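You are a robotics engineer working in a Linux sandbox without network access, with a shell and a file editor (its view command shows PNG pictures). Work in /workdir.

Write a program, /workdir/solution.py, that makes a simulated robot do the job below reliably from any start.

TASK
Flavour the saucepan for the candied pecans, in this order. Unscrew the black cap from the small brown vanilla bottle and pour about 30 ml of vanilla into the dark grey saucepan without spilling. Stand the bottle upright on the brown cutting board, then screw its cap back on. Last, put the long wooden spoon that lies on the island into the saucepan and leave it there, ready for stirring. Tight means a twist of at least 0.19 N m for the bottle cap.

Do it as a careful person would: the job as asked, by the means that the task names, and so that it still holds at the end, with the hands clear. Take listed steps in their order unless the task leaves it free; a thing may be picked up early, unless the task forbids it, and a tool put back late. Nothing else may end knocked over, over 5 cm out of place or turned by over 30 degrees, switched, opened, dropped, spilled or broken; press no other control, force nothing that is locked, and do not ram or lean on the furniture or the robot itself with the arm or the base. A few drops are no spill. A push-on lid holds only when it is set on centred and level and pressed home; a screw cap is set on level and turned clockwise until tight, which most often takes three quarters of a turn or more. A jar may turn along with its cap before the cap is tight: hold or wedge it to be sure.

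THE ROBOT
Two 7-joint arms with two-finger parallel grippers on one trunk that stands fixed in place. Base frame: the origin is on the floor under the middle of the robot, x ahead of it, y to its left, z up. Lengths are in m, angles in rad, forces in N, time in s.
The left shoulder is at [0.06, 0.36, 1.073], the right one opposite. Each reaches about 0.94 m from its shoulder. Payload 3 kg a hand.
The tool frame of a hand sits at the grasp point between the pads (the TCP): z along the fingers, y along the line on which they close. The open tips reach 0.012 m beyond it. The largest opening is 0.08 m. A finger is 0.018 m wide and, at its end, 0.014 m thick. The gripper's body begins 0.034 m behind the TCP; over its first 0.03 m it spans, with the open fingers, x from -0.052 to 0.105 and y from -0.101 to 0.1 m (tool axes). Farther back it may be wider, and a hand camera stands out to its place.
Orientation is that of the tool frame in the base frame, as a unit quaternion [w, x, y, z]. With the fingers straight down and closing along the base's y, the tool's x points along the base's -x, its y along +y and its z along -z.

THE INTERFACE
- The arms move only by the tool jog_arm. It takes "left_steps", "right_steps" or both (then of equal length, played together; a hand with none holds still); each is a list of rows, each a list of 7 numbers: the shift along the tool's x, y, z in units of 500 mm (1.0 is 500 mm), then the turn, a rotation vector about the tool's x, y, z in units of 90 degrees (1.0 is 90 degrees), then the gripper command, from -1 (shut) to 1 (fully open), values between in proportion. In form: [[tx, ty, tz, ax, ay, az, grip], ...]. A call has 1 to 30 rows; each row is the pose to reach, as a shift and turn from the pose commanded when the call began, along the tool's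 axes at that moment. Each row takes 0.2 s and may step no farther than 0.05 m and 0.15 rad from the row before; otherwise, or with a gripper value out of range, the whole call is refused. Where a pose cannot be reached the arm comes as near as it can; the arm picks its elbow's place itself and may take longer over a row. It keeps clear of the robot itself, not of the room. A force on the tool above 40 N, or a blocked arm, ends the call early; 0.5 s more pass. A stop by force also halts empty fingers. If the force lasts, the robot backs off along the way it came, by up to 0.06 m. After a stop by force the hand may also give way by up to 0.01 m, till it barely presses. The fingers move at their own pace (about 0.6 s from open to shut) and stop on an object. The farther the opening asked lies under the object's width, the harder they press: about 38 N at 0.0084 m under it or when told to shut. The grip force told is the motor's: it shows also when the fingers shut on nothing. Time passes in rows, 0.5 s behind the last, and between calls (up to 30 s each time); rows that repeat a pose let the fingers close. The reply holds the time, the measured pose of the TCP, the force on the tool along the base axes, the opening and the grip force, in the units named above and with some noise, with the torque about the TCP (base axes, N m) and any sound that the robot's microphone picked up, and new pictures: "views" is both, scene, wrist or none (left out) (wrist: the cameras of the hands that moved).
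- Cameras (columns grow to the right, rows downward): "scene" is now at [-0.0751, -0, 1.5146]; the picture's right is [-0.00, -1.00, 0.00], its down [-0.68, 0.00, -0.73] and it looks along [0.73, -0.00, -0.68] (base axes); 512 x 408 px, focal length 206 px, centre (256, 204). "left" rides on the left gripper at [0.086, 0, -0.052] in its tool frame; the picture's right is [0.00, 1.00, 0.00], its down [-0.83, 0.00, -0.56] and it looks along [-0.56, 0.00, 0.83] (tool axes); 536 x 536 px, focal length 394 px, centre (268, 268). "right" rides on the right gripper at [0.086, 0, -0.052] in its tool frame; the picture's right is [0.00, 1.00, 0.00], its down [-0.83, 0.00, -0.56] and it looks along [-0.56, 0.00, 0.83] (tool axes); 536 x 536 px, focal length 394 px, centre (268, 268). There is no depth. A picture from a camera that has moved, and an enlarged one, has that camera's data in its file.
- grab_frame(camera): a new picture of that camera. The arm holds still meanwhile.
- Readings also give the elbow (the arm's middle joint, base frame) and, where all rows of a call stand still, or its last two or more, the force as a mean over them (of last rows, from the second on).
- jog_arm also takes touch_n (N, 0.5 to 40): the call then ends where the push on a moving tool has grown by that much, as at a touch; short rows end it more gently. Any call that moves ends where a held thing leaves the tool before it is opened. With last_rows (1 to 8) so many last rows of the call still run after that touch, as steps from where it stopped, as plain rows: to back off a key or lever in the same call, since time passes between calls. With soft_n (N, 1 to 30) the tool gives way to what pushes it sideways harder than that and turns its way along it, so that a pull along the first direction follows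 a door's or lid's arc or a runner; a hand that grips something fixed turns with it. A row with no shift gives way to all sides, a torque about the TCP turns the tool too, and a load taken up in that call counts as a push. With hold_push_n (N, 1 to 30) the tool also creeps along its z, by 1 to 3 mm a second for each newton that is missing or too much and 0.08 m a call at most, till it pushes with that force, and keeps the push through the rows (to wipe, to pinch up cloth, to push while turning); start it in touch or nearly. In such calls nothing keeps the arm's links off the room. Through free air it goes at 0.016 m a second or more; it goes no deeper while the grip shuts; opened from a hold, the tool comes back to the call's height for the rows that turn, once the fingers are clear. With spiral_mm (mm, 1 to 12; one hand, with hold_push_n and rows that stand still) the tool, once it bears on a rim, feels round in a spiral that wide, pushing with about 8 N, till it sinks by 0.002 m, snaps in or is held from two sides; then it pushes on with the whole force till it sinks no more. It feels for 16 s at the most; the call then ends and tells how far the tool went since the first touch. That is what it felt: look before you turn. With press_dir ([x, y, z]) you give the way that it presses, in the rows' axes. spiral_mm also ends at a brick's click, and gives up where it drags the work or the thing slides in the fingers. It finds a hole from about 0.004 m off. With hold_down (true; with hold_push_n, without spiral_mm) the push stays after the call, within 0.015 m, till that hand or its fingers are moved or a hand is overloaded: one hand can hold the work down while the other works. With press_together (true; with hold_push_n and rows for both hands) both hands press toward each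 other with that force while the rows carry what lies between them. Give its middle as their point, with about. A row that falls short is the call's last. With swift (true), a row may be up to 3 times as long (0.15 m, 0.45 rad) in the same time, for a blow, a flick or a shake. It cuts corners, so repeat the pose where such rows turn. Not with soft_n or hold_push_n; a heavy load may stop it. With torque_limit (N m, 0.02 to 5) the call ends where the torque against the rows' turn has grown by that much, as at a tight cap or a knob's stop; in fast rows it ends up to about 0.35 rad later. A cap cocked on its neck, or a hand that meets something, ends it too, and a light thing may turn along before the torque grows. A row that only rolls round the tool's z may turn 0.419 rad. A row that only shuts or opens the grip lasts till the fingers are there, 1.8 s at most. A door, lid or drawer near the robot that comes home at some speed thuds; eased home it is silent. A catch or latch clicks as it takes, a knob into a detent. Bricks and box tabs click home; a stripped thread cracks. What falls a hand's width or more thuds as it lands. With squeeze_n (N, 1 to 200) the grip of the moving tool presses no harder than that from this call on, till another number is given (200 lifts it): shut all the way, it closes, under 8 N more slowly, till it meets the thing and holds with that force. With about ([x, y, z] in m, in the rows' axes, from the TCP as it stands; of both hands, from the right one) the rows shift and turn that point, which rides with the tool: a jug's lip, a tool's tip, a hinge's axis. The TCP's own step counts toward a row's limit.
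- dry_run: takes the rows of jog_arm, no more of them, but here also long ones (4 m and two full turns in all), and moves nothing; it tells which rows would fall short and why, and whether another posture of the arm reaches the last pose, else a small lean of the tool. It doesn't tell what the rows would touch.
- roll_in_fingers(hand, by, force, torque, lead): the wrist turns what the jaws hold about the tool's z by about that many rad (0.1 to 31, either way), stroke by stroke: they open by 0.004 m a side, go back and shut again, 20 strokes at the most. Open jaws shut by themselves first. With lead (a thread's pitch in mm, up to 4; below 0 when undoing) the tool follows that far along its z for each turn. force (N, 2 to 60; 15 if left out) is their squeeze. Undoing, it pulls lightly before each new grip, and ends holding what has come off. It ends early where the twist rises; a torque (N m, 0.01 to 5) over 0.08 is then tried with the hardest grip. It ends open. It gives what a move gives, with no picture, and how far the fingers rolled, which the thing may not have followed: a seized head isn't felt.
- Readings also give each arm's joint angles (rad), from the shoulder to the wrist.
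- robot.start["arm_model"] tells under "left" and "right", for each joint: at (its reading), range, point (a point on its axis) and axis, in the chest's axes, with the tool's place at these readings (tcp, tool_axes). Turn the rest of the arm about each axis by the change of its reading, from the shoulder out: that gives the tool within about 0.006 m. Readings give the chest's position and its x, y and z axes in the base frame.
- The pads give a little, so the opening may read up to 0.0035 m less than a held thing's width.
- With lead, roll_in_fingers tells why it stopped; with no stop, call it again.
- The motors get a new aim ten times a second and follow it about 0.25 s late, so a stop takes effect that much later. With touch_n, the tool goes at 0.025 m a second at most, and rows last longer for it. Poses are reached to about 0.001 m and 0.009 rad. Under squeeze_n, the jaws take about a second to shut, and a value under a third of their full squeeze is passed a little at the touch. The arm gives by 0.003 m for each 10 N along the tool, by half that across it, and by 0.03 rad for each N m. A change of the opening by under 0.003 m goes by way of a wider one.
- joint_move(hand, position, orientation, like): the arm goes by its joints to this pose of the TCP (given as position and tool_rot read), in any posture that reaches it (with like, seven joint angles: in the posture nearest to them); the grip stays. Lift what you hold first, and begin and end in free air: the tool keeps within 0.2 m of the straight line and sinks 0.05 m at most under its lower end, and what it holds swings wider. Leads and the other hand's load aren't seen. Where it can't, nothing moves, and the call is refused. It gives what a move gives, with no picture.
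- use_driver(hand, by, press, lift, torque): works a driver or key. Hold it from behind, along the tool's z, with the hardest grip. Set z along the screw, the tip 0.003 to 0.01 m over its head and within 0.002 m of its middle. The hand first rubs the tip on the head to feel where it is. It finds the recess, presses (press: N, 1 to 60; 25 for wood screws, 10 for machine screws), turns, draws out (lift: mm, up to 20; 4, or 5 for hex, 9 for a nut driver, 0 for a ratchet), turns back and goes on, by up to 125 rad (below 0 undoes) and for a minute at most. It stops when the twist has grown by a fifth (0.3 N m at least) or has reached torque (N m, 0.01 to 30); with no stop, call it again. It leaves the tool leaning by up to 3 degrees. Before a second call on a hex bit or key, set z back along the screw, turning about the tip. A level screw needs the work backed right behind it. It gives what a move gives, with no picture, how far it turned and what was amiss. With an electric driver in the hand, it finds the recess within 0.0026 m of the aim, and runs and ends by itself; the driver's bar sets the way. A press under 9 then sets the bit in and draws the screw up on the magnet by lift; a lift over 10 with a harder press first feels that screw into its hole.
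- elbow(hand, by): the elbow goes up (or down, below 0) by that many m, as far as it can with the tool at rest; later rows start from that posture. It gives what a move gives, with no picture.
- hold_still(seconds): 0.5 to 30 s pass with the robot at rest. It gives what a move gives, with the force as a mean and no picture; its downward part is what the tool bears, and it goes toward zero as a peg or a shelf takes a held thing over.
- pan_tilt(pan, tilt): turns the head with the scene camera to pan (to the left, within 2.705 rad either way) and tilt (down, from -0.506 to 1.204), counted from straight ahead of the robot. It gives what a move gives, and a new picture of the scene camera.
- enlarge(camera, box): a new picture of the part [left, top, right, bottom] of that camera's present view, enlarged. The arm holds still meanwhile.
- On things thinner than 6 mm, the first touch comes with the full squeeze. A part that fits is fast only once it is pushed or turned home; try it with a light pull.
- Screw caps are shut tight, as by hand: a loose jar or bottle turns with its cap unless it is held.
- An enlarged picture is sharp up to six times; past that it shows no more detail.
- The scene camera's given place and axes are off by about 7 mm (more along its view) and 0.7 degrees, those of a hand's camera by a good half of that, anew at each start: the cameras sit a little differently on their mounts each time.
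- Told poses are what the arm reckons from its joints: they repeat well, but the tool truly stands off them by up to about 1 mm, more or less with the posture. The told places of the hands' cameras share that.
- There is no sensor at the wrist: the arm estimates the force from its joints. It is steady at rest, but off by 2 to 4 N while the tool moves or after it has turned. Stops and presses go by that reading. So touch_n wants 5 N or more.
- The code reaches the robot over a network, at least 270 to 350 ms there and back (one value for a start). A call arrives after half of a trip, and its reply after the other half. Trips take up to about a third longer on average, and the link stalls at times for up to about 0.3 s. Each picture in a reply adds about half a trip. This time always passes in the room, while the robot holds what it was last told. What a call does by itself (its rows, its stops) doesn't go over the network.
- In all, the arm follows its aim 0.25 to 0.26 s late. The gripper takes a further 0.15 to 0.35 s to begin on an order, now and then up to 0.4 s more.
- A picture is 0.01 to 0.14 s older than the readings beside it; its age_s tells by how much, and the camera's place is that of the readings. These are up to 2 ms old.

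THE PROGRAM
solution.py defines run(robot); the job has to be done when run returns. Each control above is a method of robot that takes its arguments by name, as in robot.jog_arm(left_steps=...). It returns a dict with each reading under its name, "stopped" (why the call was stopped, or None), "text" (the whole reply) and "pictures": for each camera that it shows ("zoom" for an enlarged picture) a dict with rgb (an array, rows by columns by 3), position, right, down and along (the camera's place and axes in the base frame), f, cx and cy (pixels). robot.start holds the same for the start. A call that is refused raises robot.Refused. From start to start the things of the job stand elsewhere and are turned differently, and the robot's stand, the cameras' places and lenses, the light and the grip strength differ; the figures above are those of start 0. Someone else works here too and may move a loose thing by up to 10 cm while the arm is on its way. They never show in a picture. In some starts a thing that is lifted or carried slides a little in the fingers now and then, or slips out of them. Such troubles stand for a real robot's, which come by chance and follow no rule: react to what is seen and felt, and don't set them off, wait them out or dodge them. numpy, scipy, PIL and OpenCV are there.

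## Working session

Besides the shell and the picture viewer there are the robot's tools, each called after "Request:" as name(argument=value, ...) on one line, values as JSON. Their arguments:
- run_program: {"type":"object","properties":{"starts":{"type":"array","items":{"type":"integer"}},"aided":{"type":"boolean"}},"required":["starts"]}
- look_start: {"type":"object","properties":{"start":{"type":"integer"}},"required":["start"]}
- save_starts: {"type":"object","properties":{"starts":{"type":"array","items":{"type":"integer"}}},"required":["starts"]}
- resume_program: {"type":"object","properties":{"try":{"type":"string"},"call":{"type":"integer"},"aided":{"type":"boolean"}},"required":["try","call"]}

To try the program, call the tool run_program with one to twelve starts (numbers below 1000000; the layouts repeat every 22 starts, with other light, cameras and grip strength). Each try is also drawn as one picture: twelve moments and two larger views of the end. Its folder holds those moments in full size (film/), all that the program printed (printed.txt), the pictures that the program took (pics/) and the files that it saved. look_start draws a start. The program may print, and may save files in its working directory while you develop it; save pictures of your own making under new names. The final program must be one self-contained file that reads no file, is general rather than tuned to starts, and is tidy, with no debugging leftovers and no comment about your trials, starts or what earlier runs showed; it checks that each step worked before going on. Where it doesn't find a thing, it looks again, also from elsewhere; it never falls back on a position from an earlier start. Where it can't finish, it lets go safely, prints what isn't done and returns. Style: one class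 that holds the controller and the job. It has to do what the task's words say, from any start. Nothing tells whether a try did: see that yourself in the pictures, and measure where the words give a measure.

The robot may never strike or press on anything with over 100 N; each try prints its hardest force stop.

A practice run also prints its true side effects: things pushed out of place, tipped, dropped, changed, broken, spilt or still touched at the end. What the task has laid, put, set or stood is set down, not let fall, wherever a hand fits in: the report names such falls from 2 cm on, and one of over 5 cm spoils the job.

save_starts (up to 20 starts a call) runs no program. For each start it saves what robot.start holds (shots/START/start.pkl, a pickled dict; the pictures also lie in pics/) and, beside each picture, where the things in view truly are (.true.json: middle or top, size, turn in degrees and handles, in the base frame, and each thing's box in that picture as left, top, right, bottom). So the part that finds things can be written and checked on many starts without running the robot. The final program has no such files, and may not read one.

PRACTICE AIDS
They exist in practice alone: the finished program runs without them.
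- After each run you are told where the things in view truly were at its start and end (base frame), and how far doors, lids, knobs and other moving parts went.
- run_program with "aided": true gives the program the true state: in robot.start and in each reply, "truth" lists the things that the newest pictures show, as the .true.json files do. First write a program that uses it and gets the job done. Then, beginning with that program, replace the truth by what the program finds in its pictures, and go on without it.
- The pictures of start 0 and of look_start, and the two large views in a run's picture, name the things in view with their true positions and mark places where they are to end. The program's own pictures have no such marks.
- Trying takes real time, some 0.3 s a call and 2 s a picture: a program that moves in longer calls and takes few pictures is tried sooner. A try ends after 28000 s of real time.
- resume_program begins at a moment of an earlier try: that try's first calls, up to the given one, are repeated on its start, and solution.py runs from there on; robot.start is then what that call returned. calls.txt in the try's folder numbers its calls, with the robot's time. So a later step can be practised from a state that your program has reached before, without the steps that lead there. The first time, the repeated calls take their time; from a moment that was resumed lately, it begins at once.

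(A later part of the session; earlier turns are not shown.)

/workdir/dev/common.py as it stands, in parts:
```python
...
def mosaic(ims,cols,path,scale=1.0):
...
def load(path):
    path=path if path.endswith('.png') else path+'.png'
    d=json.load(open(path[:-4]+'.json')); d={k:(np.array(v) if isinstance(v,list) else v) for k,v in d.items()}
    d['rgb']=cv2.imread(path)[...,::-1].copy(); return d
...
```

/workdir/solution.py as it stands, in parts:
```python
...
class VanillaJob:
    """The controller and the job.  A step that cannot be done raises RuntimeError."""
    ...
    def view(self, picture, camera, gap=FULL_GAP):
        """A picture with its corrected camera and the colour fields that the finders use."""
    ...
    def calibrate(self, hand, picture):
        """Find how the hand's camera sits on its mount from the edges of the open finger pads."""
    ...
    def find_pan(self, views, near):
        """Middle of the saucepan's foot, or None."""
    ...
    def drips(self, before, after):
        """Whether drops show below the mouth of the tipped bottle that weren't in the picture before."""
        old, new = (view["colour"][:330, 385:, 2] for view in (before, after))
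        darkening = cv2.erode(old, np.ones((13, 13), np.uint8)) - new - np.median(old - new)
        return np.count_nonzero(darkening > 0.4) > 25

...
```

```bash
sed -n 760,1130p /workdir/solution.py
```

```text
            if self.pick_cap(self.bottle + CAP_TOP * Z) and self.carry_bottle():
                break
            if self.holds("right", 2 * CAP_RADIUS):
                self.lower("right", COUNTER + CAP_GRIP)
            self.grip("right", 0.06)
            self.bottle = self.seek_bottle(self.aim["right"][0])
        else:
            raise RuntimeError("the bottle does not stay in the hand")
        self.approach_bottle(self.spot)
        self.hold_bottle()

    def neck(self):
        for _ in range(3):
            top = self.find_neck(self.look("left"))
            if top is not None:
                return top
        raise RuntimeError("the open bottle is not seen upright in the hand")

    def lift_cap(self, grasp, tool):
        """Pull lightly at the cap that is gripped in that pose; tells whether it came off the neck."""
        lifted = self.move("right", grasp + 0.016 * Z, tool, speed=0.016, touch_n=12)
        if not (lifted and self.holds("right", 2 * CAP_RADIUS)):
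            self.move("right", grasp, tool, speed=0.016)
            return False
        self.havens["right"] = (self.ground(self.spot - 0.08 * X - 0.14 * Y) + 0.015 * Z, self.downward())
        if self.carry("right", grasp + 0.04 * Z, speed=0.1):
            self.cap_seat = grasp - self.neck()
        return True

    def unscrew_cap(self):
        """Turn the cap stroke by stroke until it lifts off."""
        grasp = self.spot + CAP_GRIP * Z
        for stroke in range(1, TRIES + 1):
            self.grip("right", 0.042)
            self.reach("right", grasp, self.downward(-STROKE), spin=0.7)
            self.grip("right", 0)
            self.check_hold("right", "cap", 2 * CAP_RADIUS)
            turns = stroke * STROKE / np.pi
            grasp = self.spot + (CAP_GRIP + THREAD_PITCH * min(turns, 1)) * Z
            self.move("right", grasp, self.downward(STROKE), spin=0.7)
            if turns > 0.75 and self.lift_cap(grasp, self.downward(STROKE)):
                return
        raise RuntimeError("the cap does not come off")

    # ------------------------------------------------------------------ pouring

    def regain_bottle(self):
        """Back off from the open bottle that slid out of the left hand, and take it again where it stands."""
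        if self.gap("left") > 0.004:
            self.lower("left", BOARD_TOP + HOLD_HEIGHT)
        self.release_bottle()
        place, tool = self.aim["left"]
        self.reach("left", place - 0.14 * tool[:, 2] + 0.02 * Z, speed=0.08)
        for aside in (0.0, -0.06, 0.06):
            lookout = self.spot + [-0.14, aside, 0.1]
            self.reach("left", self.at_height(lookout, self.aim["left"][0][2]), self.level())
            self.reach("left", lookout)
            foot = self.find_bottle([self.look("left")], self.spot, 0.12)
            if foot is not None:
                break
        else:
            raise RuntimeError("the open bottle fell and is not seen standing")
        self.approach_bottle(self.ground(foot))
        self.reach("left", self.at_height(self.neck(), self.aim["left"][0][2]), speed=0.03)
        self.hold_bottle()

    def regain_cap(self):
        """Take the cap up again if it fell: off the neck, or from where it lies, with the bottle out of the way."""
        for _ in range(3):
            if self.holds("right", 2 * CAP_RADIUS):
                return
            grasp, tool = self.spot + (CAP_GRIP + THREAD_PITCH) * Z, self.downward(STROKE)
            self.grip("right", 0.06)
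            self.reach("right", grasp + 0.05 * Z, tool)
            self.reach("right", grasp, speed=0.05)
            self.grip("right", 0)
            if self.gap("right") > 2 * CAP_RADIUS - 0.003:
                if not self.lift_cap(grasp, tool):
                    self.unscrew_cap()
                continue
            self.grip("right", 0.06)
            self.bring_bottle()
            for aside in (0.0, -0.15):
                near = self.ground(self.spot + aside * Y) + CAP_HEIGHT * Z
                top = self.find_cap(self.look_at("right", near, 0.25, 1.0, 0.15), near, 0.2)
                if top is not None and self.pick_cap(self.ground(top) + CAP_HEIGHT * Z):
                    break
            self.rest_right()
            self.stand_bottle()
        self.check_hold("right", "cap", 2 * CAP_RADIUS)

    def open_bottle(self):
        self.unscrew_cap()
        self.rise("right", CLEAR_HEIGHT, speed=0.1)
        self.regain_cap()

    def bring_bottle(self):
        """Bring the open bottle over the saucepan, while the right hand stands off and watches the pan."""
        upright = self.level(POUR_HEADING)
        self.pan_moved()
        for _ in range(TRIES):
            lifted = self.at_height(self.aim["left"][0], POUR_HEIGHT - 0.02)
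            over = self.at_height(self.pan - POUR_OFFSET * upright[:, 1], POUR_HEIGHT)
            if not all(self.carry("left", *pose, speed=0.08) and self.find_neck(self.look("left")) is not None
                       for pose in ((lifted, None), (over, upright))):
                self.stand_bottle()
            elif not self.pan_moved():
                return
        raise RuntimeError("the bottle does not get to the saucepan")

    def pour(self):
        self.bring_bottle()
        upright = self.aim["left"][1]
        try:
            self.tip(upright)
        finally:
            self.reach("left", tool=upright, spin=0.35)

    def tip(self, upright):
        """Tip the bottle in small steps until it drips, and on by the angle that holds the measure."""
        place = self.aim["left"][0]
        self.reach("left", place, upright @ self.turn(POUR_FROM * Z), spin=0.3)
        view, wet = self.look("left"), []
        for angle in np.arange(POUR_FROM + POUR_STEP, POUR_LIMIT, POUR_STEP):
            if not self.follow("left", [(place, upright @ self.turn(angle * Z))], views="wrist"):
                raise RuntimeError("the hand was stopped while pouring")
            before, view = view, self.view(self.state["pictures"]["left"], "left", self.gap("left"))
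            tilt = np.arccos(view["tool"][1][2, 0])
            if self.drips(before, view):
                wet.append(tilt)
            if len(wet) < 3:
                continue
            onset = np.median(wet[:3] - POUR_STEP * np.arange(3))  # a lone speck or a missed drop doesn't count
            if tilt > onset + POUR_TILT - POUR_STEP / 2:
                self.act("hold_still", seconds=POUR_DRAIN)
                return
        raise RuntimeError("no vanilla is seen to flow")

    # ------------------------------------------------------------------ shutting the bottle

    def release_bottle(self):
        """Open in two stages, so that a pad that clings doesn't drag the bottle along."""
        self.grip("left", 2 * BOTTLE_RADIUS + 0.005)
        self.grip("left", FULL_GAP)

    def lower_bottle(self):
        """Carry the upright bottle over its spot and down onto the board; tells whether the hand still has it."""
        grasp = self.spot + HOLD_HEIGHT * Z
        start, tool = self.aim["left"]
        height = max(start[2] - 0.02, grasp[2] + 0.025)
        way = [(self.at_height(grasp, height), self.level())]
        if height > start[2]:
            way.insert(0, (self.at_height(start, height), tool))
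        elif height > grasp[2] + MOST_SLIDE:
            way.append((grasp + MOST_SLIDE * Z, self.level()))
        if not all(self.carry("left", *pose, speed=0.08) for pose in way):
            return False
        self.lower("left", grasp[2] - 0.001)
        return self.holds("left", 2 * BOTTLE_RADIUS)

    def stand_bottle(self):
        """Set the bottle down, let it settle on its foot and hold it again."""
        for _ in range(TRIES):
            if not self.holds("left", 2 * BOTTLE_RADIUS):
                self.regain_bottle()
            if self.lower_bottle():
                break
        else:
            raise RuntimeError("the bottle does not get to the board")
        self.release_bottle()
        self.reach("left", self.spot + HOLD_HEIGHT * Z, self.level())
        self.hold_bottle()

    def seat_cap(self):
        """Set the cap level onto the neck, feeling for it if it lands on the neck's edge."""
        for _ in range(4):
            self.regain_cap()
            seat, tool = self.neck() + self.cap_seat, self.downward(STROKE)
            if self.carry("right", seat + 0.045 * Z, tool) and self.carry("right", seat + 0.018 * Z, speed=0.08):
                self.lower("right", seat[2] - 0.002)
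                if self.holds("right", 2 * CAP_RADIUS) and self.pose("right")[0][2] > seat[2] + 0.003:
                    self.follow("right", [self.aim["right"]] * 3, hold_push_n=8, spiral_mm=5)
                    self.aim["right"] = self.pose("right")
                if self.holds("right", 2 * CAP_RADIUS) and self.pose("right")[0][2] < seat[2] + 0.007:
                    return
            self.rise("right", seat[2] + 0.045, speed=0.05)
        raise RuntimeError("the cap does not go onto the neck")

    def tighten_cap(self):
        """Turn the cap clockwise; tells whether it came up tight after a fair part of a turn, not cocked."""
        axis, rolled = self.aim["right"][0], 0.0
        for _ in range(TRIES):
            reply = self.act("roll_in_fingers", hand="right", by=2 * STROKE, force=38, torque=CAP_TWIST,
                             lead=1000 * THREAD_PITCH)
            self.aim["right"], self.opening["right"] = self.pose("right"), 0.045
            rolled += abs(reply["fingers rolled"])
            if "torque asked for" in reply["text"]:
                return rolled > np.pi
            self.move("right", self.at_height(axis, self.aim["right"][0][2]), self.downward(STROKE), spin=0.7)
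        return False

    def screw_cap(self):
        for attempt in range(3):
            if attempt:
                self.unscrew_cap()
            self.seat_cap()
            self.havens["right"] = self.aim["right"]
            if self.tighten_cap():
                break
        else:
            raise RuntimeError("the cap does not tighten")
        top = self.spot + CAP_TOP * Z
        self.rise("right", top[2] + 0.06, speed=0.1)
        self.release_bottle()
        self.reach("left", self.aim["left"][0] - 0.07 * X + 0.02 * Z, self.level(), speed=0.06)
        self.reach("left", self.at_height(self.spot - 0.11 * X + 0.12 * Y, CLEAR_HEIGHT), self.level())
        if self.find_cap(self.look("right"), top, 0.03) is None and self.seek_bottle(self.spot)[2] < BOARD_TOP:
            raise RuntimeError("the bottle does not stand on the board")

    # ------------------------------------------------------------------ the spoon

    def palm_room(self, place, way):
        """Gap between a hand that grips the lying spoon there and the saucepan or the bottle."""
        gaps = []
        for middle, radius in ((self.pan, PAN_RADIUS), (self.spot, BOTTLE_RADIUS)):
            offsets = np.abs([(middle - place) @ way, (middle - place) @ np.cross(Z, way)])
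            gaps.append(np.linalg.norm(np.maximum(offsets - PALM_HALF, 0)) - radius)
        return min(gaps)

    def spoon_grasp(self, middle, way):
        """How far from its middle toward the bowl the spoon is best gripped, and the hand's pose there."""
        offset = max(np.arange(-0.125, 0.051, 0.005),
                     key=lambda along: min(self.palm_room(middle + along * way, way), 0.012) - 0.01 * abs(along + 0.01))
        return offset, middle + offset * way, self.downward(np.arctan2(way[1], way[0]))

    def pick_spoon(self):
        """Lift the spoon, following it if it is moved; how far from its middle it is held, or None."""
        near = self.board[0] - 0.15 * X
        spoon = self.seek("spoon", "left", near, lambda view: self.find_spoon([view], near, 0.35))
        self.opening["left"] = 0.035
        offset, grasp, tool = self.spoon_grasp(*spoon)
        for above in (0.2, 0.09, 0.09, 0.09):
            self.reach("left", grasp + above * Z, tool)
            spoon = self.find_spoon([self.look("left")], spoon[0], 0.15)
            if spoon is None:
                return None
            offset, grasp, tool = self.spoon_grasp(*spoon)
            if above < 0.1 and np.linalg.norm((grasp - self.aim["left"][0])[:2]) < 0.012:
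                break
        else:
            return None
        if not (self.move("left", grasp + 0.03 * Z, tool, speed=0.06) and self.spoon_lies(self.look("left"), *spoon)):
            return None
        self.lower("left", grasp[2] + 0.003)
        self.havens["left"] = (self.at_height(grasp, self.pose("left")[0][2] + 0.001), tool)
        self.move("left", *self.havens["left"])
        self.grip("left", 0)
        if self.holds("left", 2 * SPOON_RADIUS):
            self.rise("left", BOARD_TOP + CAP_TOP + 0.025, speed=0.08)
        return offset if self.holds("left", 2 * SPOON_RADIUS) else None

    def spoon_rest(self, heading, offset, dip=0.0):
        """Where the hand arrives over the saucepan, and its place and axes once the spoon leans on floor and rim."""
        length = SPOON_HALF - offset
        slope = max(0.5, np.arcsin(min(0.055 / length, 0.8)))
        tip = self.pan + self.turn(Z * heading) @ [0.068, 0, PAN_FLOOR + 0.004]
        spoon, tool = (self.downward(heading) @ self.turn(angle * Y) for angle in (slope, slope - dip))
        place = tip + length * spoon[:, 0] - SPOON_DEPTH * tool[:, 2]
        return self.drawn_in("left", place + SPOON_HOVER * Z, tool), place, tool

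    def spoon_heading(self, offset):
        """The nearest heading for the spoon that is in reach and clear of the pan's handle and the bottle."""
        way = -self.aim["left"][1][:, 0]
        held = np.arctan2(way[1], way[0])
        for heading in sorted(np.radians(np.arange(-165, 166, 15)), key=lambda angle: abs(angle - held)):
            out = self.turn(Z * heading) @ -X
            hover, place, tool = self.spoon_rest(heading, offset)
            if (out @ self.handle < 0.75 and out @ self.unit(self.spot - self.pan) < 0.6
                    and np.linalg.norm((hover - place)[:2]) < 0.04
                    and self.in_reach("left", [(hover, tool), (place, tool)])):
                return heading
        raise RuntimeError("the saucepan is out of reach")

    def place_spoon(self, offset):
        """Lean the spoon into the saucepan, unless it leaves the hand on the way."""
        heading, dip = self.spoon_heading(offset), 0.0
        for _ in range(3):
            hover, place, tool = self.spoon_rest(heading, offset, dip)
            self.reach("left", hover, tool, speed=0.12)
            if not self.holds("left", 2 * SPOON_RADIUS):
                return
            moved = self.pan_moved()
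            hold = self.held_spoon(self.look("right"))
            if hold is not None and (abs(hold[0] - offset) > 0.025 or abs(hold[1] - dip) > 0.15):
                offset, dip = hold
            elif not moved:
                break
        self.move("left", place + 0.025 * Z, tool, speed=0.06)
        self.lower("left", place[2] - 0.002)
        self.grip("left", 0.02)
        self.grip("left", 0.04)
        self.rise("left", place[2] + 0.06, speed=0.06)

    def add_spoon(self):
        self.pan_moved()
        self.rest_right()
        aside = self.at_height(self.pan - 0.2 * X + 0.08 * Y, CLEAR_HEIGHT + 0.12)
        self.repose("left", aside, self.downward(), self.robot.start["left_joint angles"])
        for _ in range(TRIES):
            offset = self.pick_spoon()
            if offset is not None:
                self.place_spoon(offset)
                self.move("left", aside, self.downward())
                if self.spoon_in_pan(self.watch_pan()) or self.spoon_in_pan(self.look("left")):
                    return
                self.rest_right()
            self.grip("left", 0.035)
        raise RuntimeError("the spoon does not stay in the hand")

    # ------------------------------------------------------------------ the whole job

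    def let_go(self, hand):
        """Set down what the hand still holds, where it is safe, and take the hand away."""
        if self.opening[hand] == 0 and self.gap(hand) > 0.004:
            place, tool = self.havens[hand]
            if np.linalg.norm(place - self.aim[hand][0]) > 0.01:
                self.move(hand, self.at_height(place, max(self.aim[hand][0][2], place[2] + 0.02)), tool, speed=0.06)
                self.move(hand, place + 0.02 * Z, tool, speed=0.06)
                self.lower(hand, place[2])
            self.grip(hand, min(self.gap(hand) + 0.02, FULL_GAP))
        if self.aim[hand][0][2] < CLEAR_HEIGHT:
            self.move(hand, self.aim[hand][0] - 0.07 * self.aim[hand][1][:, 2] + 0.02 * Z, speed=0.06)
        self.rise(hand, CLEAR_HEIGHT)

    def run(self):
        steps = [("finding the things", self.survey),
                 ("fetching the bottle", self.fetch_bottle),
                 ("unscrewing the cap", self.open_bottle),
                 ("pouring the vanilla", self.pour),
                 ("standing the bottle on the board", self.stand_bottle),
                 ("screwing the cap on", self.screw_cap),
                 ("putting the spoon into the saucepan", self.add_spoon)]
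        for index, (_, step) in enumerate(steps):
            try:
                step()
            except Exception as trouble:  # whatever went wrong, the hands have to let go safely
                print(f"Stopped: {trouble}. Not done: {', '.join(name for name, _ in steps[index:])}.")
                break
        for hand in ("right", "left"):
            try:
                self.let_go(hand)
            except self.robot.Refused as trouble:
                print(f"The {hand} hand is not clear: {trouble}")


def run(robot):
    VanillaJob(robot).run()
```

Request:
run_program(starts=[100,101,102,103,104,105,106,107,108,109])

```text
start 100: the program ran to its end; ended at 300 s after 130 calls; force stops 0; side effects: none; picture: runs/032_start100/film.png
truly, at the start (base frame, m): vanilla bottle middle [0.733, -0.229, 0.982], turned 117.0 degrees; saucepan middle [0.798, 0.039, 0.988], turned -80.0 degrees; cutting board top [0.822, 0.056, 0.921], turned 90.0 degrees; wooden spoon middle [0.6, 0.08, 0.921], turned 90.0 degrees; bottle cap middle [0.733, -0.229, 1.044], turned 117.0 degrees; bag of pecans middle [0.66, -0.465, 0.97]
truly, at the end (base frame, m): vanilla bottle middle [0.721, -0.072, 0.988], turned 120.0 degrees; saucepan middle [0.798, 0.039, 0.988], turned -80.0 degrees; cutting board top [0.822, 0.056, 0.921], turned 90.0 degrees; wooden spoon middle [0.757, 0.168, 0.992], turned -58.0 degrees; bottle cap middle [0.721, -0.072, 1.05], turned 174.0 degrees
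truly, parts that move: island top drawer slides from 0 (shut) to 390 (open) mm: 0 at the start, 0 to 0 on the way, 0 at the end

start 101: the program ran to its end; ended at 297 s after 131 calls; force stops 0; side effects: none; picture: runs/032_start101/film.png
truly, at the start (base frame, m): vanilla bottle middle [0.538, -0.075, 0.982], turned 90.0 degrees; saucepan middle [0.748, 0.089, 0.988], turned -80.0 degrees; cutting board top [0.772, 0.106, 0.921], turned 90.0 degrees; wooden spoon middle [0.55, 0.13, 0.921], turned 90.0 degrees; bottle cap middle [0.538, -0.075, 1.044], turned 90.0 degrees
truly, at the end (base frame, m): vanilla bottle middle [0.666, -0.022, 0.988], turned 89.0 degrees; saucepan middle [0.748, 0.089, 0.988], turned -80.0 degrees; cutting board top [0.772, 0.106, 0.921], turned 90.0 degrees; wooden spoon middle [0.677, 0.165, 0.996], turned 14.0 degrees; bottle cap middle [0.666, -0.022, 1.05], turned 144.0 degrees
truly, parts that move: island top drawer slides from 0 (shut) to 390 (open) mm: 0 at the start, 0 to 0 on the way, 0 at the end

start 102: the program ran to its end; ended at 294 s after 125 calls; force stops 0; side effects: none; picture: runs/032_start102/film.png
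truly, at the start (base frame, m): vanilla bottle middle [0.601, -0.172, 0.982], turned 155.0 degrees; saucepan middle [0.698, 0.089, 0.988], turned -80.0 degrees; cutting board top [0.722, 0.106, 0.921], turned 90.0 degrees; wooden spoon middle [0.5, 0.13, 0.921], turned 90.0 degrees; bottle cap middle [0.601, -0.172, 1.044], turned 155.0 degrees; bag of pecans middle [0.56, -0.415, 0.97]
truly, at the end (base frame, m): vanilla bottle middle [0.622, -0.026, 0.988], turned 154.0 degrees; saucepan middle [0.698, 0.089, 0.988], turned -80.0 degrees; cutting board top [0.722, 0.106, 0.921], turned 90.0 degrees; wooden spoon middle [0.624, 0.159, 0.998], turned 15.0 degrees; bottle cap middle [0.622, -0.026, 1.05], turned -149.0 degrees
truly, parts that move: island top drawer slides from 0 (shut) to 390 (open) mm: 0 at the start, 0 to 0 on the way, 0 at the end

start 103: the program ran to its end; ended at 294 s after 126 calls; force stops 0; side effects: none; picture: runs/032_start103/film.png
truly, at the start (base frame, m): vanilla bottle middle [0.741, -0.178, 0.982], turned -10.0 degrees; saucepan middle [0.748, 0.089, 0.988], turned -80.0 degrees; cutting board top [0.772, 0.106, 0.921], turned 90.0 degrees; wooden spoon middle [0.55, 0.13, 0.921], turned 90.0 degrees; bottle cap middle [0.741, -0.178, 1.044], turned -10.0 degrees; bag of pecans middle [0.61, -0.415, 0.97]; sugar spoon middle [0.856, -0.234, 0.962], turned -88.0 degrees; small green bowl middle [0.856, -0.262, 0.949], turned 90.0 degrees
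truly, at the end (base frame, m): vanilla bottle middle [0.673, -0.018, 0.988], turned -6.0 degrees; saucepan middle [0.748, 0.089, 0.988], turned -80.0 degrees; cutting board top [0.772, 0.106, 0.921], turned 90.0 degrees; wooden spoon middle [0.679, 0.166, 0.995], turned 14.0 degrees; bottle cap middle [0.673, -0.018, 1.05], turned 48.0 degrees
truly, parts that move: island top drawer slides from 0 (shut) to 390 (open) mm: 0 at the start, 0 to 0 on the way, 0 at the end

start 104: the program ran to its end; ended at 289 s after 128 calls; force stops 0; side effects: none; picture: runs/032_start104/film.png
truly, at the start (base frame, m): vanilla bottle middle [0.497, -0.072, 0.982], turned -80.0 degrees; saucepan middle [0.698, 0.089, 0.988], turned -80.0 degrees; cutting board top [0.722, 0.106, 0.921], turned 90.0 degrees; wooden spoon middle [0.5, 0.13, 0.921], turned 90.0 degrees; bottle cap middle [0.497, -0.072, 1.044], turned -80.0 degrees; bag of pecans middle [0.56, -0.415, 0.97]
truly, at the end (base frame, m): vanilla bottle middle [0.618, -0.025, 0.988], turned -79.0 degrees; saucepan middle [0.698, 0.089, 0.988], turned -80.0 degrees; cutting board top [0.722, 0.106, 0.921], turned 90.0 degrees; wooden spoon middle [0.635, 0.166, 0.993], turned 14.0 degrees; bottle cap middle [0.618, -0.025, 1.05], turned -25.0 degrees
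truly, parts that move: island top drawer slides from 0 (shut) to 390 (open) mm: 0 at the start, 0 to 0 on the way, 0 at the end

start 105: the program ran to its end; ended at 294 s after 126 calls; force stops 0; side effects: none; picture: runs/032_start105/film.png
truly, at the start (base frame, m): vanilla bottle middle [0.556, -0.224, 0.982], turned 164.0 degrees; saucepan middle [0.748, 0.039, 0.988], turned -80.0 degrees; cutting board top [0.772, 0.056, 0.921], turned 90.0 degrees; wooden spoon middle [0.527, 0.124, 0.921], turned -85.0 degrees; bottle cap middle [0.556, -0.224, 1.044], turned 164.0 degrees; bag of pecans middle [0.61, -0.465, 0.97]; small green bowl middle [0.856, -0.313, 0.949], turned 90.0 degrees; sugar spoon middle [0.856, -0.285, 0.962], turned -88.0 degrees
truly, at the end (base frame, m): vanilla bottle middle [0.674, -0.075, 0.988], turned 169.0 degrees; saucepan middle [0.748, 0.039, 0.988], turned -80.0 degrees; cutting board top [0.772, 0.056, 0.921], turned 90.0 degrees; wooden spoon middle [0.733, 0.186, 0.997], turned -90.0 degrees; bottle cap middle [0.674, -0.075, 1.05], turned -137.0 degrees
truly, parts that move: island top drawer slides from 0 (shut) to 390 (open) mm: 0 at the start, 0 to 0 on the way, 0 at the end

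start 106: the program ran to its end; ended at 297 s after 128 calls; force stops 0; side effects: none; picture: runs/032_start106/film.png
truly, at the start (base frame, m): vanilla bottle middle [0.583, -0.247, 0.982], turned -157.0 degrees; saucepan middle [0.748, 0.039, 0.988], turned -80.0 degrees; cutting board top [0.772, 0.056, 0.921], turned 90.0 degrees; wooden spoon middle [0.545, -0.029, 0.921], turned -100.0 degrees; bottle cap middle [0.583, -0.247, 1.044], turned -157.0 degrees; bag of pecans middle [0.61, -0.465, 0.97]
truly, at the end (base frame, m): vanilla bottle middle [0.671, -0.073, 0.988], turned -155.0 degrees; saucepan middle [0.748, 0.039, 0.988], turned -80.0 degrees; cutting board top [0.772, 0.056, 0.921], turned 90.0 degrees; wooden spoon middle [0.743, 0.175, 0.992], turned -104.0 degrees; bottle cap middle [0.671, -0.073, 1.05], turned -99.0 degrees
truly, parts that move: island top drawer slides from 0 (shut) to 390 (open) mm: 0 at the start, 0 to 0 on the way, 0 at the end

start 107: the program ran to its end; ended at 284 s after 125 calls; force stops 0; side effects: none; picture: runs/032_start107/film.png
truly, at the start (base frame, m): vanilla bottle middle [0.555, -0.072, 0.982], turned 114.0 degrees; saucepan middle [0.748, 0.139, 0.988], turned -80.0 degrees; cutting board top [0.772, 0.156, 0.921], turned 90.0 degrees; wooden spoon middle [0.55, 0.18, 0.921], turned 90.0 degrees; bottle cap middle [0.555, -0.072, 1.044], turned 114.0 degrees; bag of pecans middle [0.61, -0.365, 0.97]
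truly, at the end (base frame, m): vanilla bottle middle [0.667, 0.023, 0.988], turned 112.0 degrees; saucepan middle [0.748, 0.139, 0.988], turned -80.0 degrees; cutting board top [0.772, 0.156, 0.921], turned 90.0 degrees; wooden spoon middle [0.68, 0.213, 0.995], turned 15.0 degrees; bottle cap middle [0.667, 0.023, 1.05], turned 168.0 degrees
truly, parts that move: island top drawer slides from 0 (shut) to 390 (open) mm: 0 at the start, 0 to 0 on the way, 0 at the end

start 108: the program ran to its end; ended at 289 s after 124 calls; force stops 0; side effects: none; picture: runs/032_start108/film.png
truly, at the start (base frame, m): vanilla bottle middle [0.69, -0.271, 0.982], turned 78.0 degrees; saucepan middle [0.798, 0.089, 0.988], turned -80.0 degrees; cutting board top [0.822, 0.106, 0.921], turned 90.0 degrees; wooden spoon middle [0.578, 0.291, 0.921], turned -95.0 degrees; bottle cap middle [0.69, -0.271, 1.044], turned 78.0 degrees
truly, at the end (base frame, m): vanilla bottle middle [0.718, -0.023, 0.988], turned 77.0 degrees; saucepan middle [0.799, 0.092, 0.988], turned -78.0 degrees; cutting board top [0.822, 0.106, 0.921], turned 90.0 degrees; wooden spoon middle [0.778, 0.228, 0.993], turned -89.0 degrees; bottle cap middle [0.718, -0.023, 1.05], turned 135.0 degrees
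truly, parts that move: island top drawer slides from 0 (shut) to 390 (open) mm: 0 at the start, 0 to 0 on the way, 0 at the end

start 109: the program ran to its end; ended at 288 s after 125 calls; force stops 0; side effects: none; picture: runs/032_start109/film.png
truly, at the start (base frame, m): vanilla bottle middle [0.62, -0.271, 0.982], turned -128.0 degrees; saucepan middle [0.648, 0.189, 0.988], turned -80.0 degrees; cutting board top [0.672, 0.206, 0.921], turned 90.0 degrees; wooden spoon middle [0.455, 0.182, 0.921], turned -82.0 degrees; bottle cap middle [0.62, -0.271, 1.044], turned -128.0 degrees; bag of pecans middle [0.51, -0.315, 0.97]; cutting board middle [0.672, 0.206, 0.918], turned 89.0 degrees; teaspoon middle [0.795, 0.185, 0.956], turned -77.0 degrees; patterned bowl middle [0.796, 0.139, 0.946], turned 100.0 degrees
truly, at the end (base frame, m): vanilla bottle middle [0.571, 0.075, 0.988], turned -129.0 degrees; saucepan middle [0.648, 0.189, 0.988], turned -80.0 degrees; cutting board top [0.672, 0.206, 0.921], turned 90.0 degrees; wooden spoon middle [0.623, 0.327, 0.994], turned -76.0 degrees; bottle cap middle [0.571, 0.075, 1.05], turned -72.0 degrees
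truly, parts that move: island top drawer slides from 0 (shut) to 390 (open) mm: 0 at the start, 0 to 0 on the way, 0 at the end
```

```bash
cd /workdir; for d in runs/032_*; do echo "$d: $(cat $d/printed.txt | head -3)"; done; ls runs/032_start100 runs/032_start100/film; ls runs/032_start100/pics | grep png | tr '\n' ' '; echo; cat runs/032_start100/calls.txt | cut -c1-200 | sed -n 85,110p; cat dev/mos
```

```text
runs/032_start100: 
runs/032_start101: 
runs/032_start102: 
runs/032_start103: 
runs/032_start104: 
runs/032_start105: 
runs/032_start106: 
runs/032_start107: 
runs/032_start108: 
runs/032_start109: 
runs/032_start100:
calls.txt
film
film.png
pics
printed.txt
solution.py

runs/032_start100/film:
00_0s.png
01_20s.png
02_42s.png
03_59s.png
04_77s.png
05_100s.png
06_126s.png
07_157s.png
08_186s.png
09_225s.png
10_265s.png
11_300s.png
000_left.png 000_right.png 000_scene.png 003_left.png 009_right.png 011_right.png 045_left.png 049_right.png 051_left.png 054_left.png 056_right.png 059_left.png 060_left.png 061_left.png 062_left.png 063_left.png 064_left.png 066_left.png 067_left.png 068_left.png 069_left.png 070_left.png 072_left.png 073_left.png 074_left.png 075_left.png 076_left.png 078_left.png 079_left.png 080_left.png 081_left.png 082_left.png 083_left.png 085_left.png 086_left.png 087_left.png 088_left.png 089_left.png 090_left.png 092_left.png 105_left.png 126_right.png 130_right.png 135_left.png 137_left.png 139_left.png 141_left.png 153_right.png 154_right.png 163_right.png 
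85 178.9 s jog_arm
86 180.8 s jog_arm
87 186.1 s jog_arm
88 193.5 s roll_in_fingers
89 197.6 s jog_arm
90 205.7 s roll_in_fingers
91 209.8 s jog_arm
92 225.4 s roll_in_fingers
93 227.4 s jog_arm
94 229.1 s jog_arm
95 230.5 s jog_arm
96 233.2 s jog_arm
97 235.6 s jog_arm
98 235.9 s grab_frame
99 237.8 s jog_arm
100 240.2 s jog_arm
101 240.5 s grab_frame
102 244.1 s jog_arm
103 248.2 s joint_move
104 250.4 s jog_arm
105 250.7 s grab_frame
106 255.3 s jog_arm
107 255.6 s grab_frame
108 257.8 s jog_arm
109 258.1 s grab_frame
110 260.9 s jog_arm
#!/usr/bin/env python3
# mos cols scale RUNDIR name... [RUNDIR name...]
import sys; sys.path.insert(0,'/workdir/dev')
from common import *
fs=[]
for n in sys.argv[3:]:
    if 'start' in n: d='/workdir/runs/'+n; continue
    fs+=sorted(glob.glob(f'{d}/pics/{n}*.png')) if not n.startswith('f') else sorted(glob.glob(f'{d}/film/{n[1:]}*.png'))
ims=[]
for f in fs:
    i=cv2.imread(f)[...,::-1].copy(); s=float(sys.argv[2])
    if s!=1: i=cv2.resize(i,None,fx=s,fy=s,interpolation=cv2.INTER_AREA)
    cv2.putText(i,f.split('/')[-3][9:]+' '+f.split('/')[-1][:-4],(3,14),0,0.5,(255,255,0),1); ims.append(i)
mosaic(ims,int(sys.argv[1]),'/tmp/a.png')
```

View /workdir/runs/032_start100/film.png

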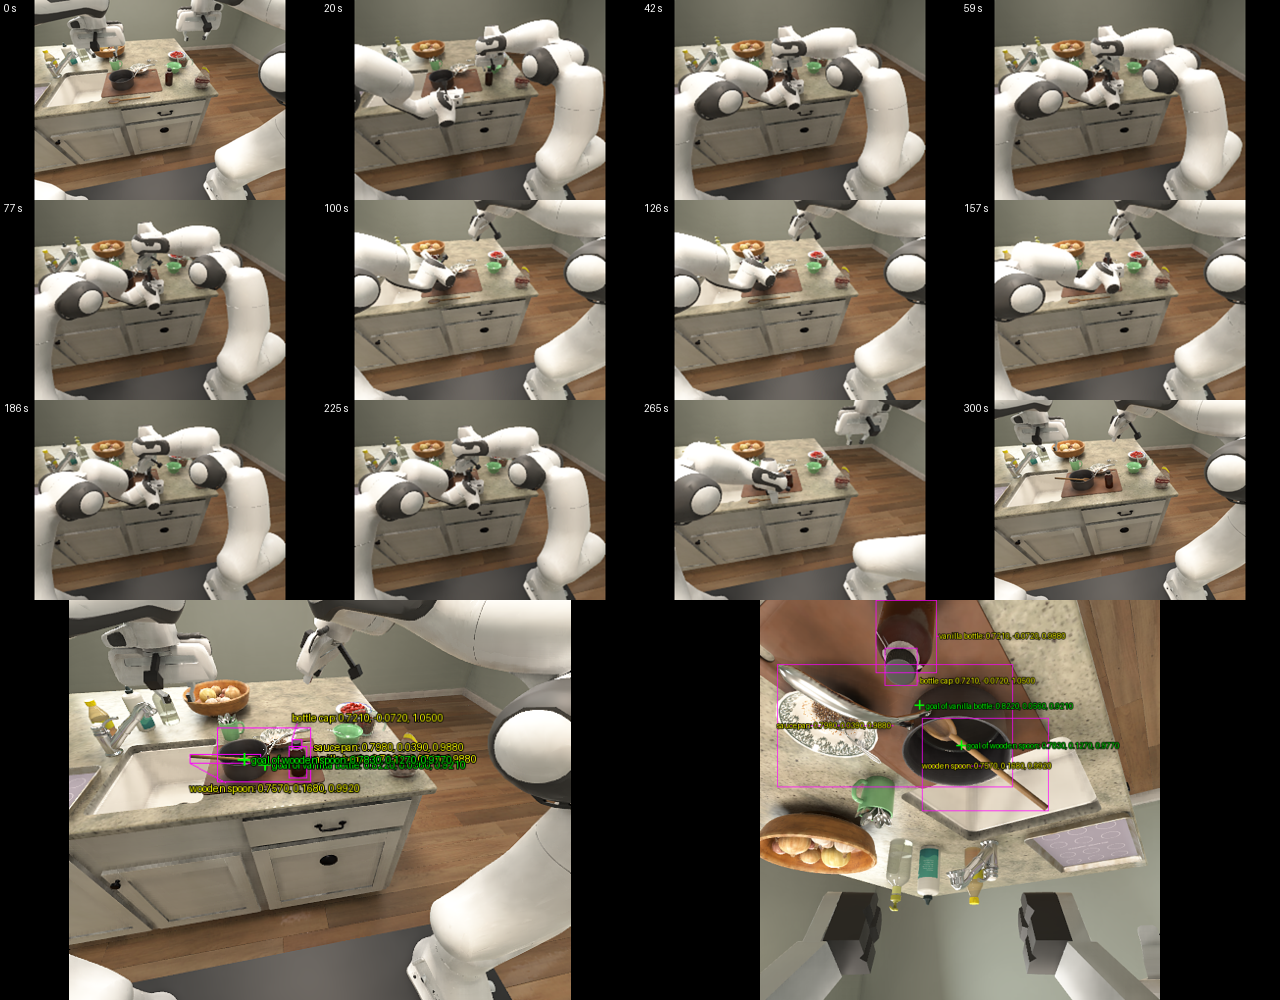

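```bash
cd /workdir/dev; cat onset.py; echo -----; cat puddle.py; echo -----; cat common.py | head -60; cat ../runs/032_start100/pics/092_left.json
```

```text
import sys,glob,re,numpy as np
for r in sys.argv[1:]:
  for d in sorted(glob.glob(f'/workdir/runs/{int(r):03d}_*'),key=lambda d:int(d.split('start')[-1])):
    rows=[];t=None;gap=None
    for l in open(d+'/dev.txt'):
        m=re.search(r'true: bottle \[.*?\] y\S+ t(\S+)',l)
        if m: t=float(m.group(1))
        if 'views' in l: gap=re.search(r'gap=(\S+)',l).group(1)
        if '# drips' in l: w=l.split(); rows.append((float(w[3]),int(w[2]),t if t else np.nan))
    if not rows: continue
    a=np.array(rows); off=np.mean(a[:,2]-a[:,0]); wet=a[a[:,1]>25,0]
    est=np.median(wet[:3]-[0,.6,1.15])
    print(d.split('/')[-1],gap,f'off {off:.2f} first {wet[0]:.1f} est {est:.2f} | true first {wet[0]+off:.2f} est {est+off:.2f} final {a[-1,0]+off:.2f}')
-----
from replay import *
ims=[]
for d in sorted(glob.glob(f'/workdir/runs/{int(sys.argv[1]):03d}_*'),key=lambda d:int(d.split('start')[-1])):
    r=d.split('/')[-1]
    for n,e,cam,T,c in pics(r):
        if (e['step']=='add_spoon' and c=='left') or e['step']=='inspect':
            job,v=setup(e,cam,T,c); t=job.level(POUR_HEADING); eu=-t[:,1]; ev=t[:,2]
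            u,w=np.meshgrid(np.arange(-0.14,0.22,0.001),np.arange(-0.12,0.12,0.001))
            P=job.pan+u[...,None]*eu+w[...,None]*ev; uv=job.project(v,P).astype(np.float32)
            im=cv2.remap(v['rgb'],uv[...,0],uv[...,1],cv2.INTER_CUBIC); im=(255*(im/255)**0.7).astype(np.uint8)
            for x in (0,85,137): cv2.line(im,(140+x,0),(140+x,25),(0,255,255),1)
            cv2.putText(im,r[9:],(5,20),0,.6,(255,255,0),1); ims.append(im); break
mosaic(ims,4,'/tmp/a.png',1.0)
-----
import json,pickle,numpy as np,glob
def truth(s):
    T={}
    for c in ('scene','left','right'):
        for t in json.load(open(f'/workdir/shots/{s}/pics/000_{c}.true.json'))['things']:
            T.setdefault(t['name'],t)
    return T
def start(s): return pickle.load(open(f'/workdir/shots/{s}/start.pkl','rb'))
import cv2
def mosaic(ims,cols,path,scale=1.0):
    ims=[cv2.resize(i,None,fx=scale,fy=scale,interpolation=cv2.INTER_AREA if scale<1 else cv2.INTER_CUBIC) if scale!=1 else i for i in ims]
    h=max(i.shape[0] for i in ims);w=max(i.shape[1] for i in ims)
    rows=(len(ims)+cols-1)//cols
    M=np.zeros((rows*h,cols*w,3),np.uint8)
    for k,i in enumerate(ims):
        if i.ndim==2: i=np.dstack([i]*3)
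        M[k//cols*h:k//cols*h+i.shape[0],k%cols*w:k%cols*w+i.shape[1]]=i
    cv2.imwrite(path,M[...,::-1])
def load(path):
    path=path if path.endswith('.png') else path+'.png'
    d=json.load(open(path[:-4]+'.json')); d={k:(np.array(v) if isinstance(v,list) else v) for k,v in d.items()}
    d['rgb']=cv2.imread(path)[...,::-1].copy(); return d
def proj(pic,p):
    d=np.array(p)-pic['position']; z=d@pic['along']
    return np.stack([pic['cx']+pic['f']*(d@pic['right'])/z,pic['cy']+pic['f']*(d@pic['down'])/z],-1)
def rectify(pic,origin,eu,ev,w,h,res):
    u,v=np.meshgrid(np.arange(w),np.arange(h))
    P=np.array(origin)+res*(u[...,None]*np.array(eu)+v[...,None]*np.array(ev))
    uv=proj(pic,P).astype(np.float32)-0.5
    return cv2.remap(pic['rgb'],uv[...,0],uv[...,1],cv2.INTER_CUBIC)
def grid(im,step,big=5):
    im=im.copy(); o=im.copy()
    for k,x in enumerate(range(0,im.shape[1],step)): cv2.line(o,(x,0),(x,im.shape[0]),(255,0,0) if k%big==0 else (0,255,255),1)
    for k,x in enumerate(range(0,im.shape[0],step)): cv2.line(o,(0,x),(im.shape[1],x),(255,0,0) if k%big==0 else (0,255,255),1)
    return cv2.addWeighted(im,.7,o,.3,0)
{"position": [0.7519, 0.0748, 1.1388], "right": [0.0678, -0.1255, -0.9898], "down": [-0.8845, 0.4515, -0.1179], "along": [0.4616, 0.8834, -0.0804], "f": 393.8, "cx": 268.0, "cy": 268.0, "age_s": 0.019}
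```

```bash
cd /workdir/dev; cat > ends.py <<'EOF'
import sys,glob,cv2,numpy as np
from common import mosaic
ims=[]
for d in sorted(glob.glob(f'/workdir/runs/{sys.argv[1]}_*')):
    f=sorted(glob.glob(d+'/pics/*_right.png'))[-1]
    i=cv2.imread(f)[...,::-1][:400,60:460].copy()
    cv2.putText(i,d.split('_')[-1],(3,16),0,0.6,(255,255,0),2); ims.append(i)
mosaic(ims,4,'/tmp/a.png')
EOF
python3 ends.py 032
```

```text
(no output)
```

View /tmp/a.png

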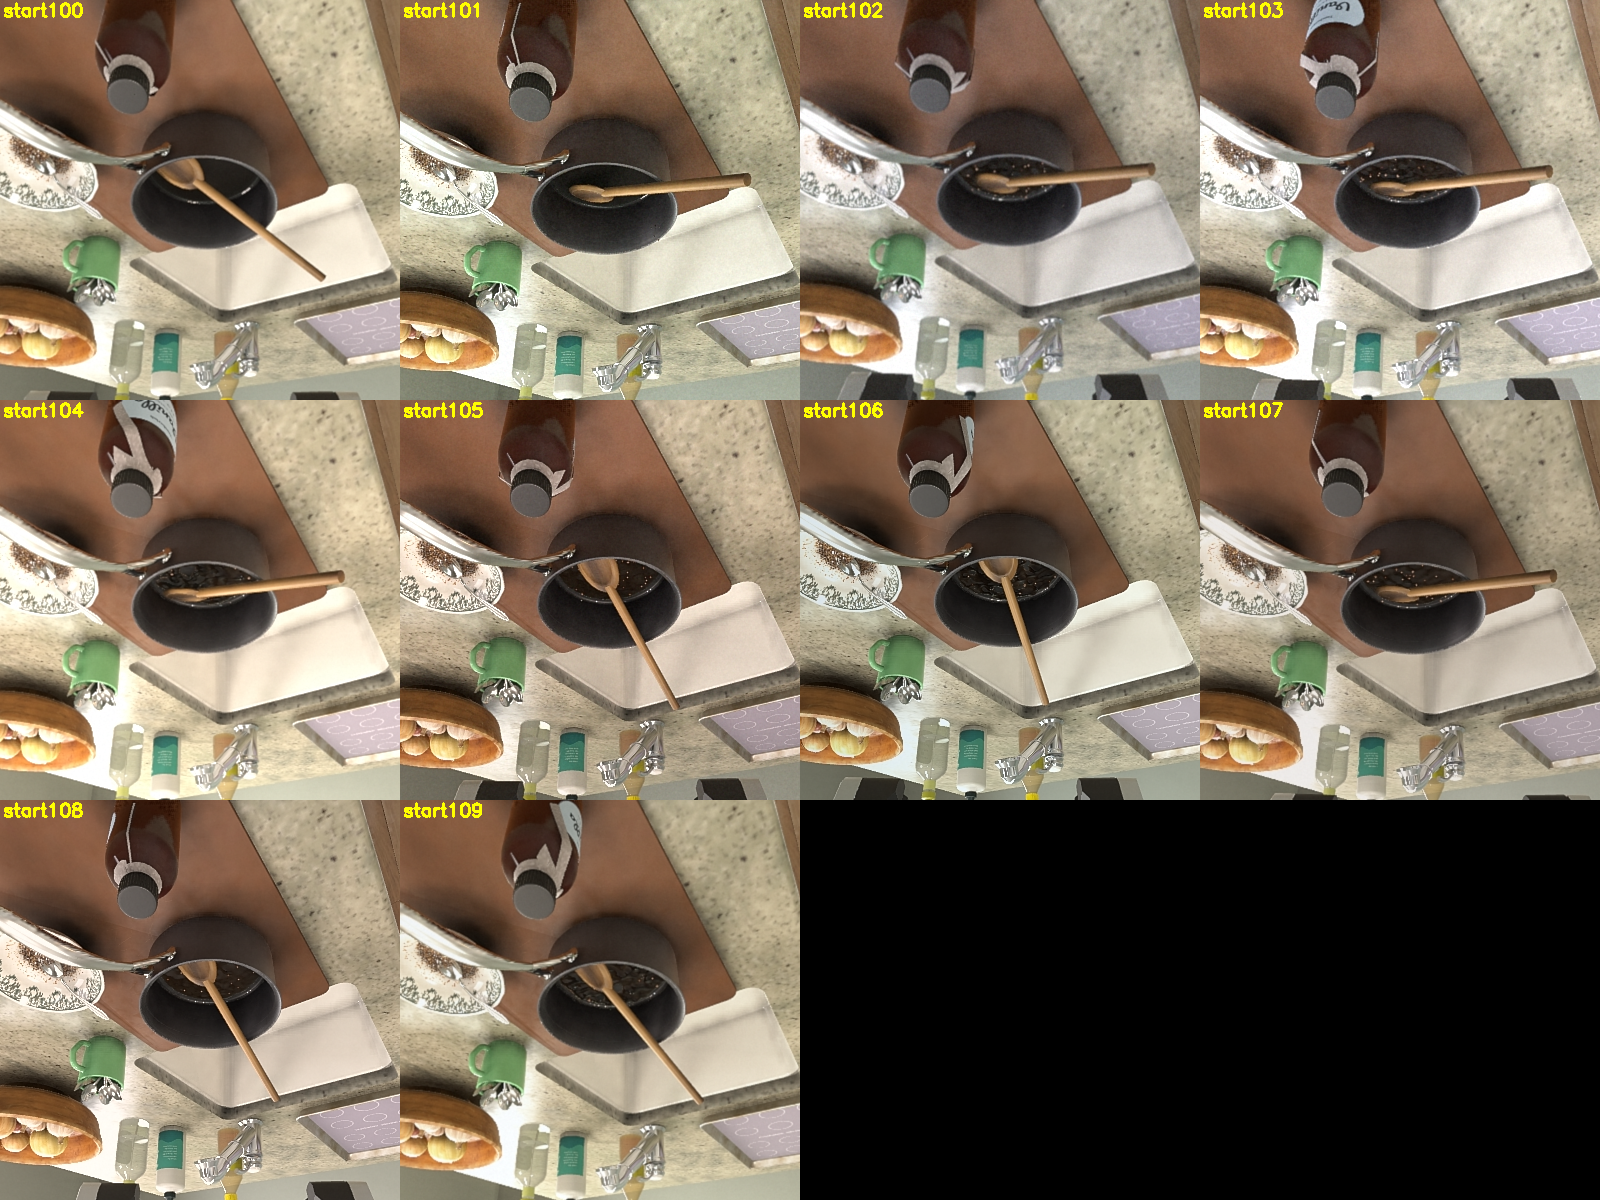

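```bash
cd /workdir/dev; cat > pours.py <<'EOF'
import sys,glob,cv2,numpy as np,types
sys.path.insert(0,'/workdir')
from common import mosaic,load
import solution as S
ims=[]
for d in sorted(glob.glob(f'/workdir/runs/{sys.argv[1]}_*')):
    job=S.VanillaJob.__new__(S.VanillaJob); job.mount={}
    job.calibrate('left',load(d+'/pics/000_left'))
    rows=[];before=None
    for f in sorted(glob.glob(d+'/pics/*_left.png')):
        v=job.view(load(f),'left',0.058); tool=v['tool'][1]
        tilt=np.degrees(np.arccos(tool[2,0]))
        if abs(tool[2,2])<0.1 and tilt>60:
            if before is not None: rows.append((tilt,job.drips(before,v)))
            before=v
    a=np.array(rows); wet=a[a[:,1]>0,0]
    on=np.median(wet[:3]-0.5*np.arange(3))
    print(d.split('/')[-1],'cal' if job.mount else 'NOCAL',f'onset {on:.2f} final {a[-1,0]:.2f} beyond {a[-1,0]-on:.2f}',''.join('.#'[int(x)] for x in a[:,1]))
    i=before['rgb'][:400,136:].copy(); cv2.putText(i,d.split('_')[-1],(3,16),0,0.6,(255,255,0),2); ims.append(i)
mosaic(ims,5,'/tmp/a.png',0.75)
EOF
python3 pours.py 032; sed -n 95,130p ../runs/032_start108/calls.txt | tr '\n' ';'; ls ../runs/032_start108/pics | grep png | tail -9
```

```text
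032_start100 cal onset 77.51 final 81.80 beyond 4.29 ..................##########
032_start101 cal onset 77.45 final 81.93 beyond 4.49 ..................##########
032_start102 cal onset 76.93 final 81.18 beyond 4.25 .................#########
032_start103 cal onset 76.85 final 80.89 beyond 4.04 .................#######.#
032_start104 cal onset 77.61 final 81.79 beyond 4.17 ..................##########
032_start105 cal onset 77.09 final 80.97 beyond 3.88 .................########.
032_start106 cal onset 77.53 final 81.95 beyond 4.42 ..................##########
032_start107 cal onset 77.01 final 80.93 beyond 3.93 .................#########
032_start108 cal onset 76.92 final 80.93 beyond 4.02 .................#########
032_start109 cal onset 77.05 final 81.63 beyond 4.58 .................##########
95 230.3 s jog_arm;96 232.7 s jog_arm;97 233.0 s grab_frame;98 236.4 s jog_arm;99 240.6 s joint_move;100 242.9 s jog_arm;101 243.2 s grab_frame;102 247.9 s jog_arm;103 248.3 s grab_frame;104 250.4 s jog_arm;105 250.8 s grab_frame;106 253.7 s jog_arm;107 254.0 s grab_frame;108 258.0 s jog_arm;109 259.0 s jog_arm;110 260.5 s jog_arm;111 263.7 s jog_arm;112 264.0 s dry_run;113 267.1 s jog_arm;114 270.4 s jog_arm;115 270.7 s grab_frame;116 271.2 s grab_frame;117 274.5 s jog_arm;118 278.2 s jog_arm;119 279.7 s jog_arm;120 281.1 s jog_arm;121 283.6 s jog_arm;122 287.7 s jog_arm;123 288.7 s jog_arm;124 289.1 s grab_frame;120_right.png
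124_right.png
129_left.png
131_left.png
133_left.png
135_left.png
144_right.png
145_right.png
154_right.png
```

View /tmp/a.png

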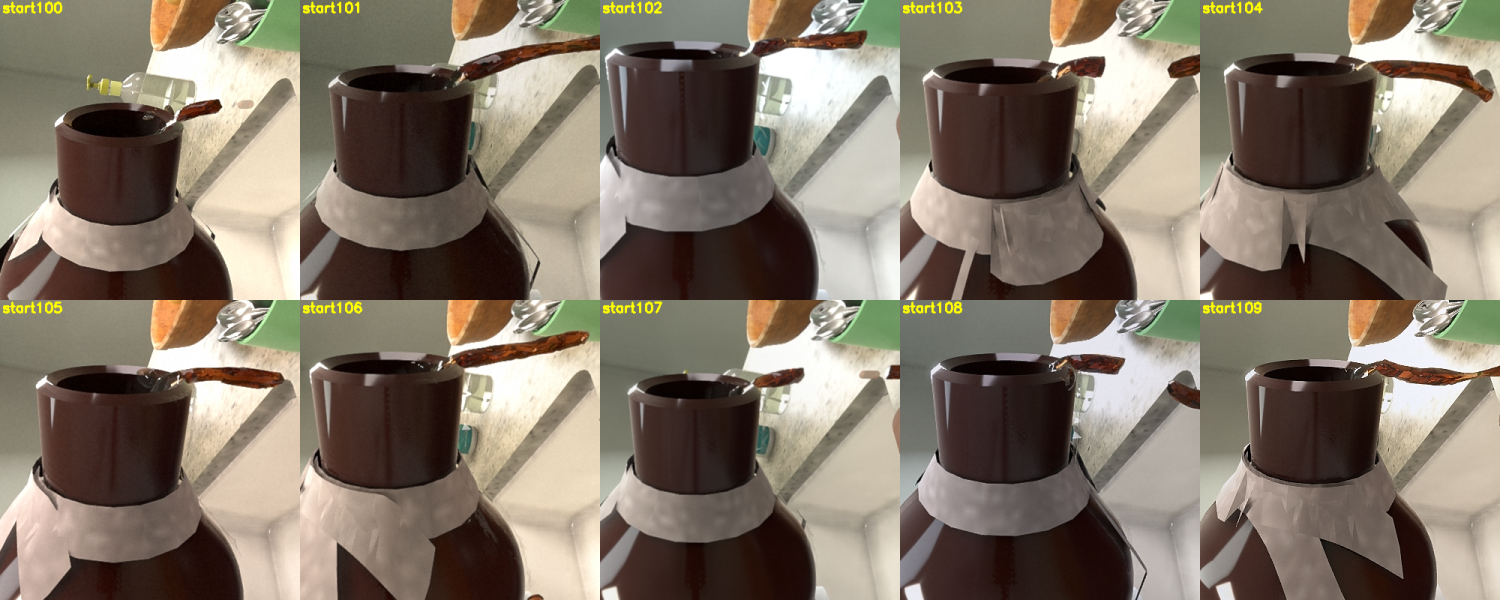

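```bash
cd /workdir/dev; cat > pans.py <<'EOF'
import sys,glob,cv2,numpy as np
sys.path.insert(0,'/workdir')
from common import mosaic,load
import solution as S
d='/workdir/runs/'+sys.argv[1]; near=np.array([float(sys.argv[2]),float(sys.argv[3]),0.921])
job=S.VanillaJob.__new__(S.VanillaJob); job.mount={}
job.calibrate('right',load(d+'/pics/000_right'))
for f in sorted(glob.glob(d+'/pics/*_right.png'))[1:]:
    v=job.view(load(f),'right',0.045)
    if v['origin'][2]>1.25: print(f.split('/')[-1],np.round(job.find_pan([v],near),4))
EOF
python3 pans.py 032_start108 0.798 0.089; ./mos 4 0.7 032_start108 124 129 131 133 135 144 154 f10
```

```text
049_right.png [0.782  0.1745 0.921 ]
056_right.png [0.782  0.1745 0.921 ]
124_right.png [0.782  0.1745 0.921 ]
144_right.png [0.7825 0.1745 0.921 ]
145_right.png [0.782  0.1745 0.921 ]
154_right.png [0.7805 0.177  0.921 ]
```

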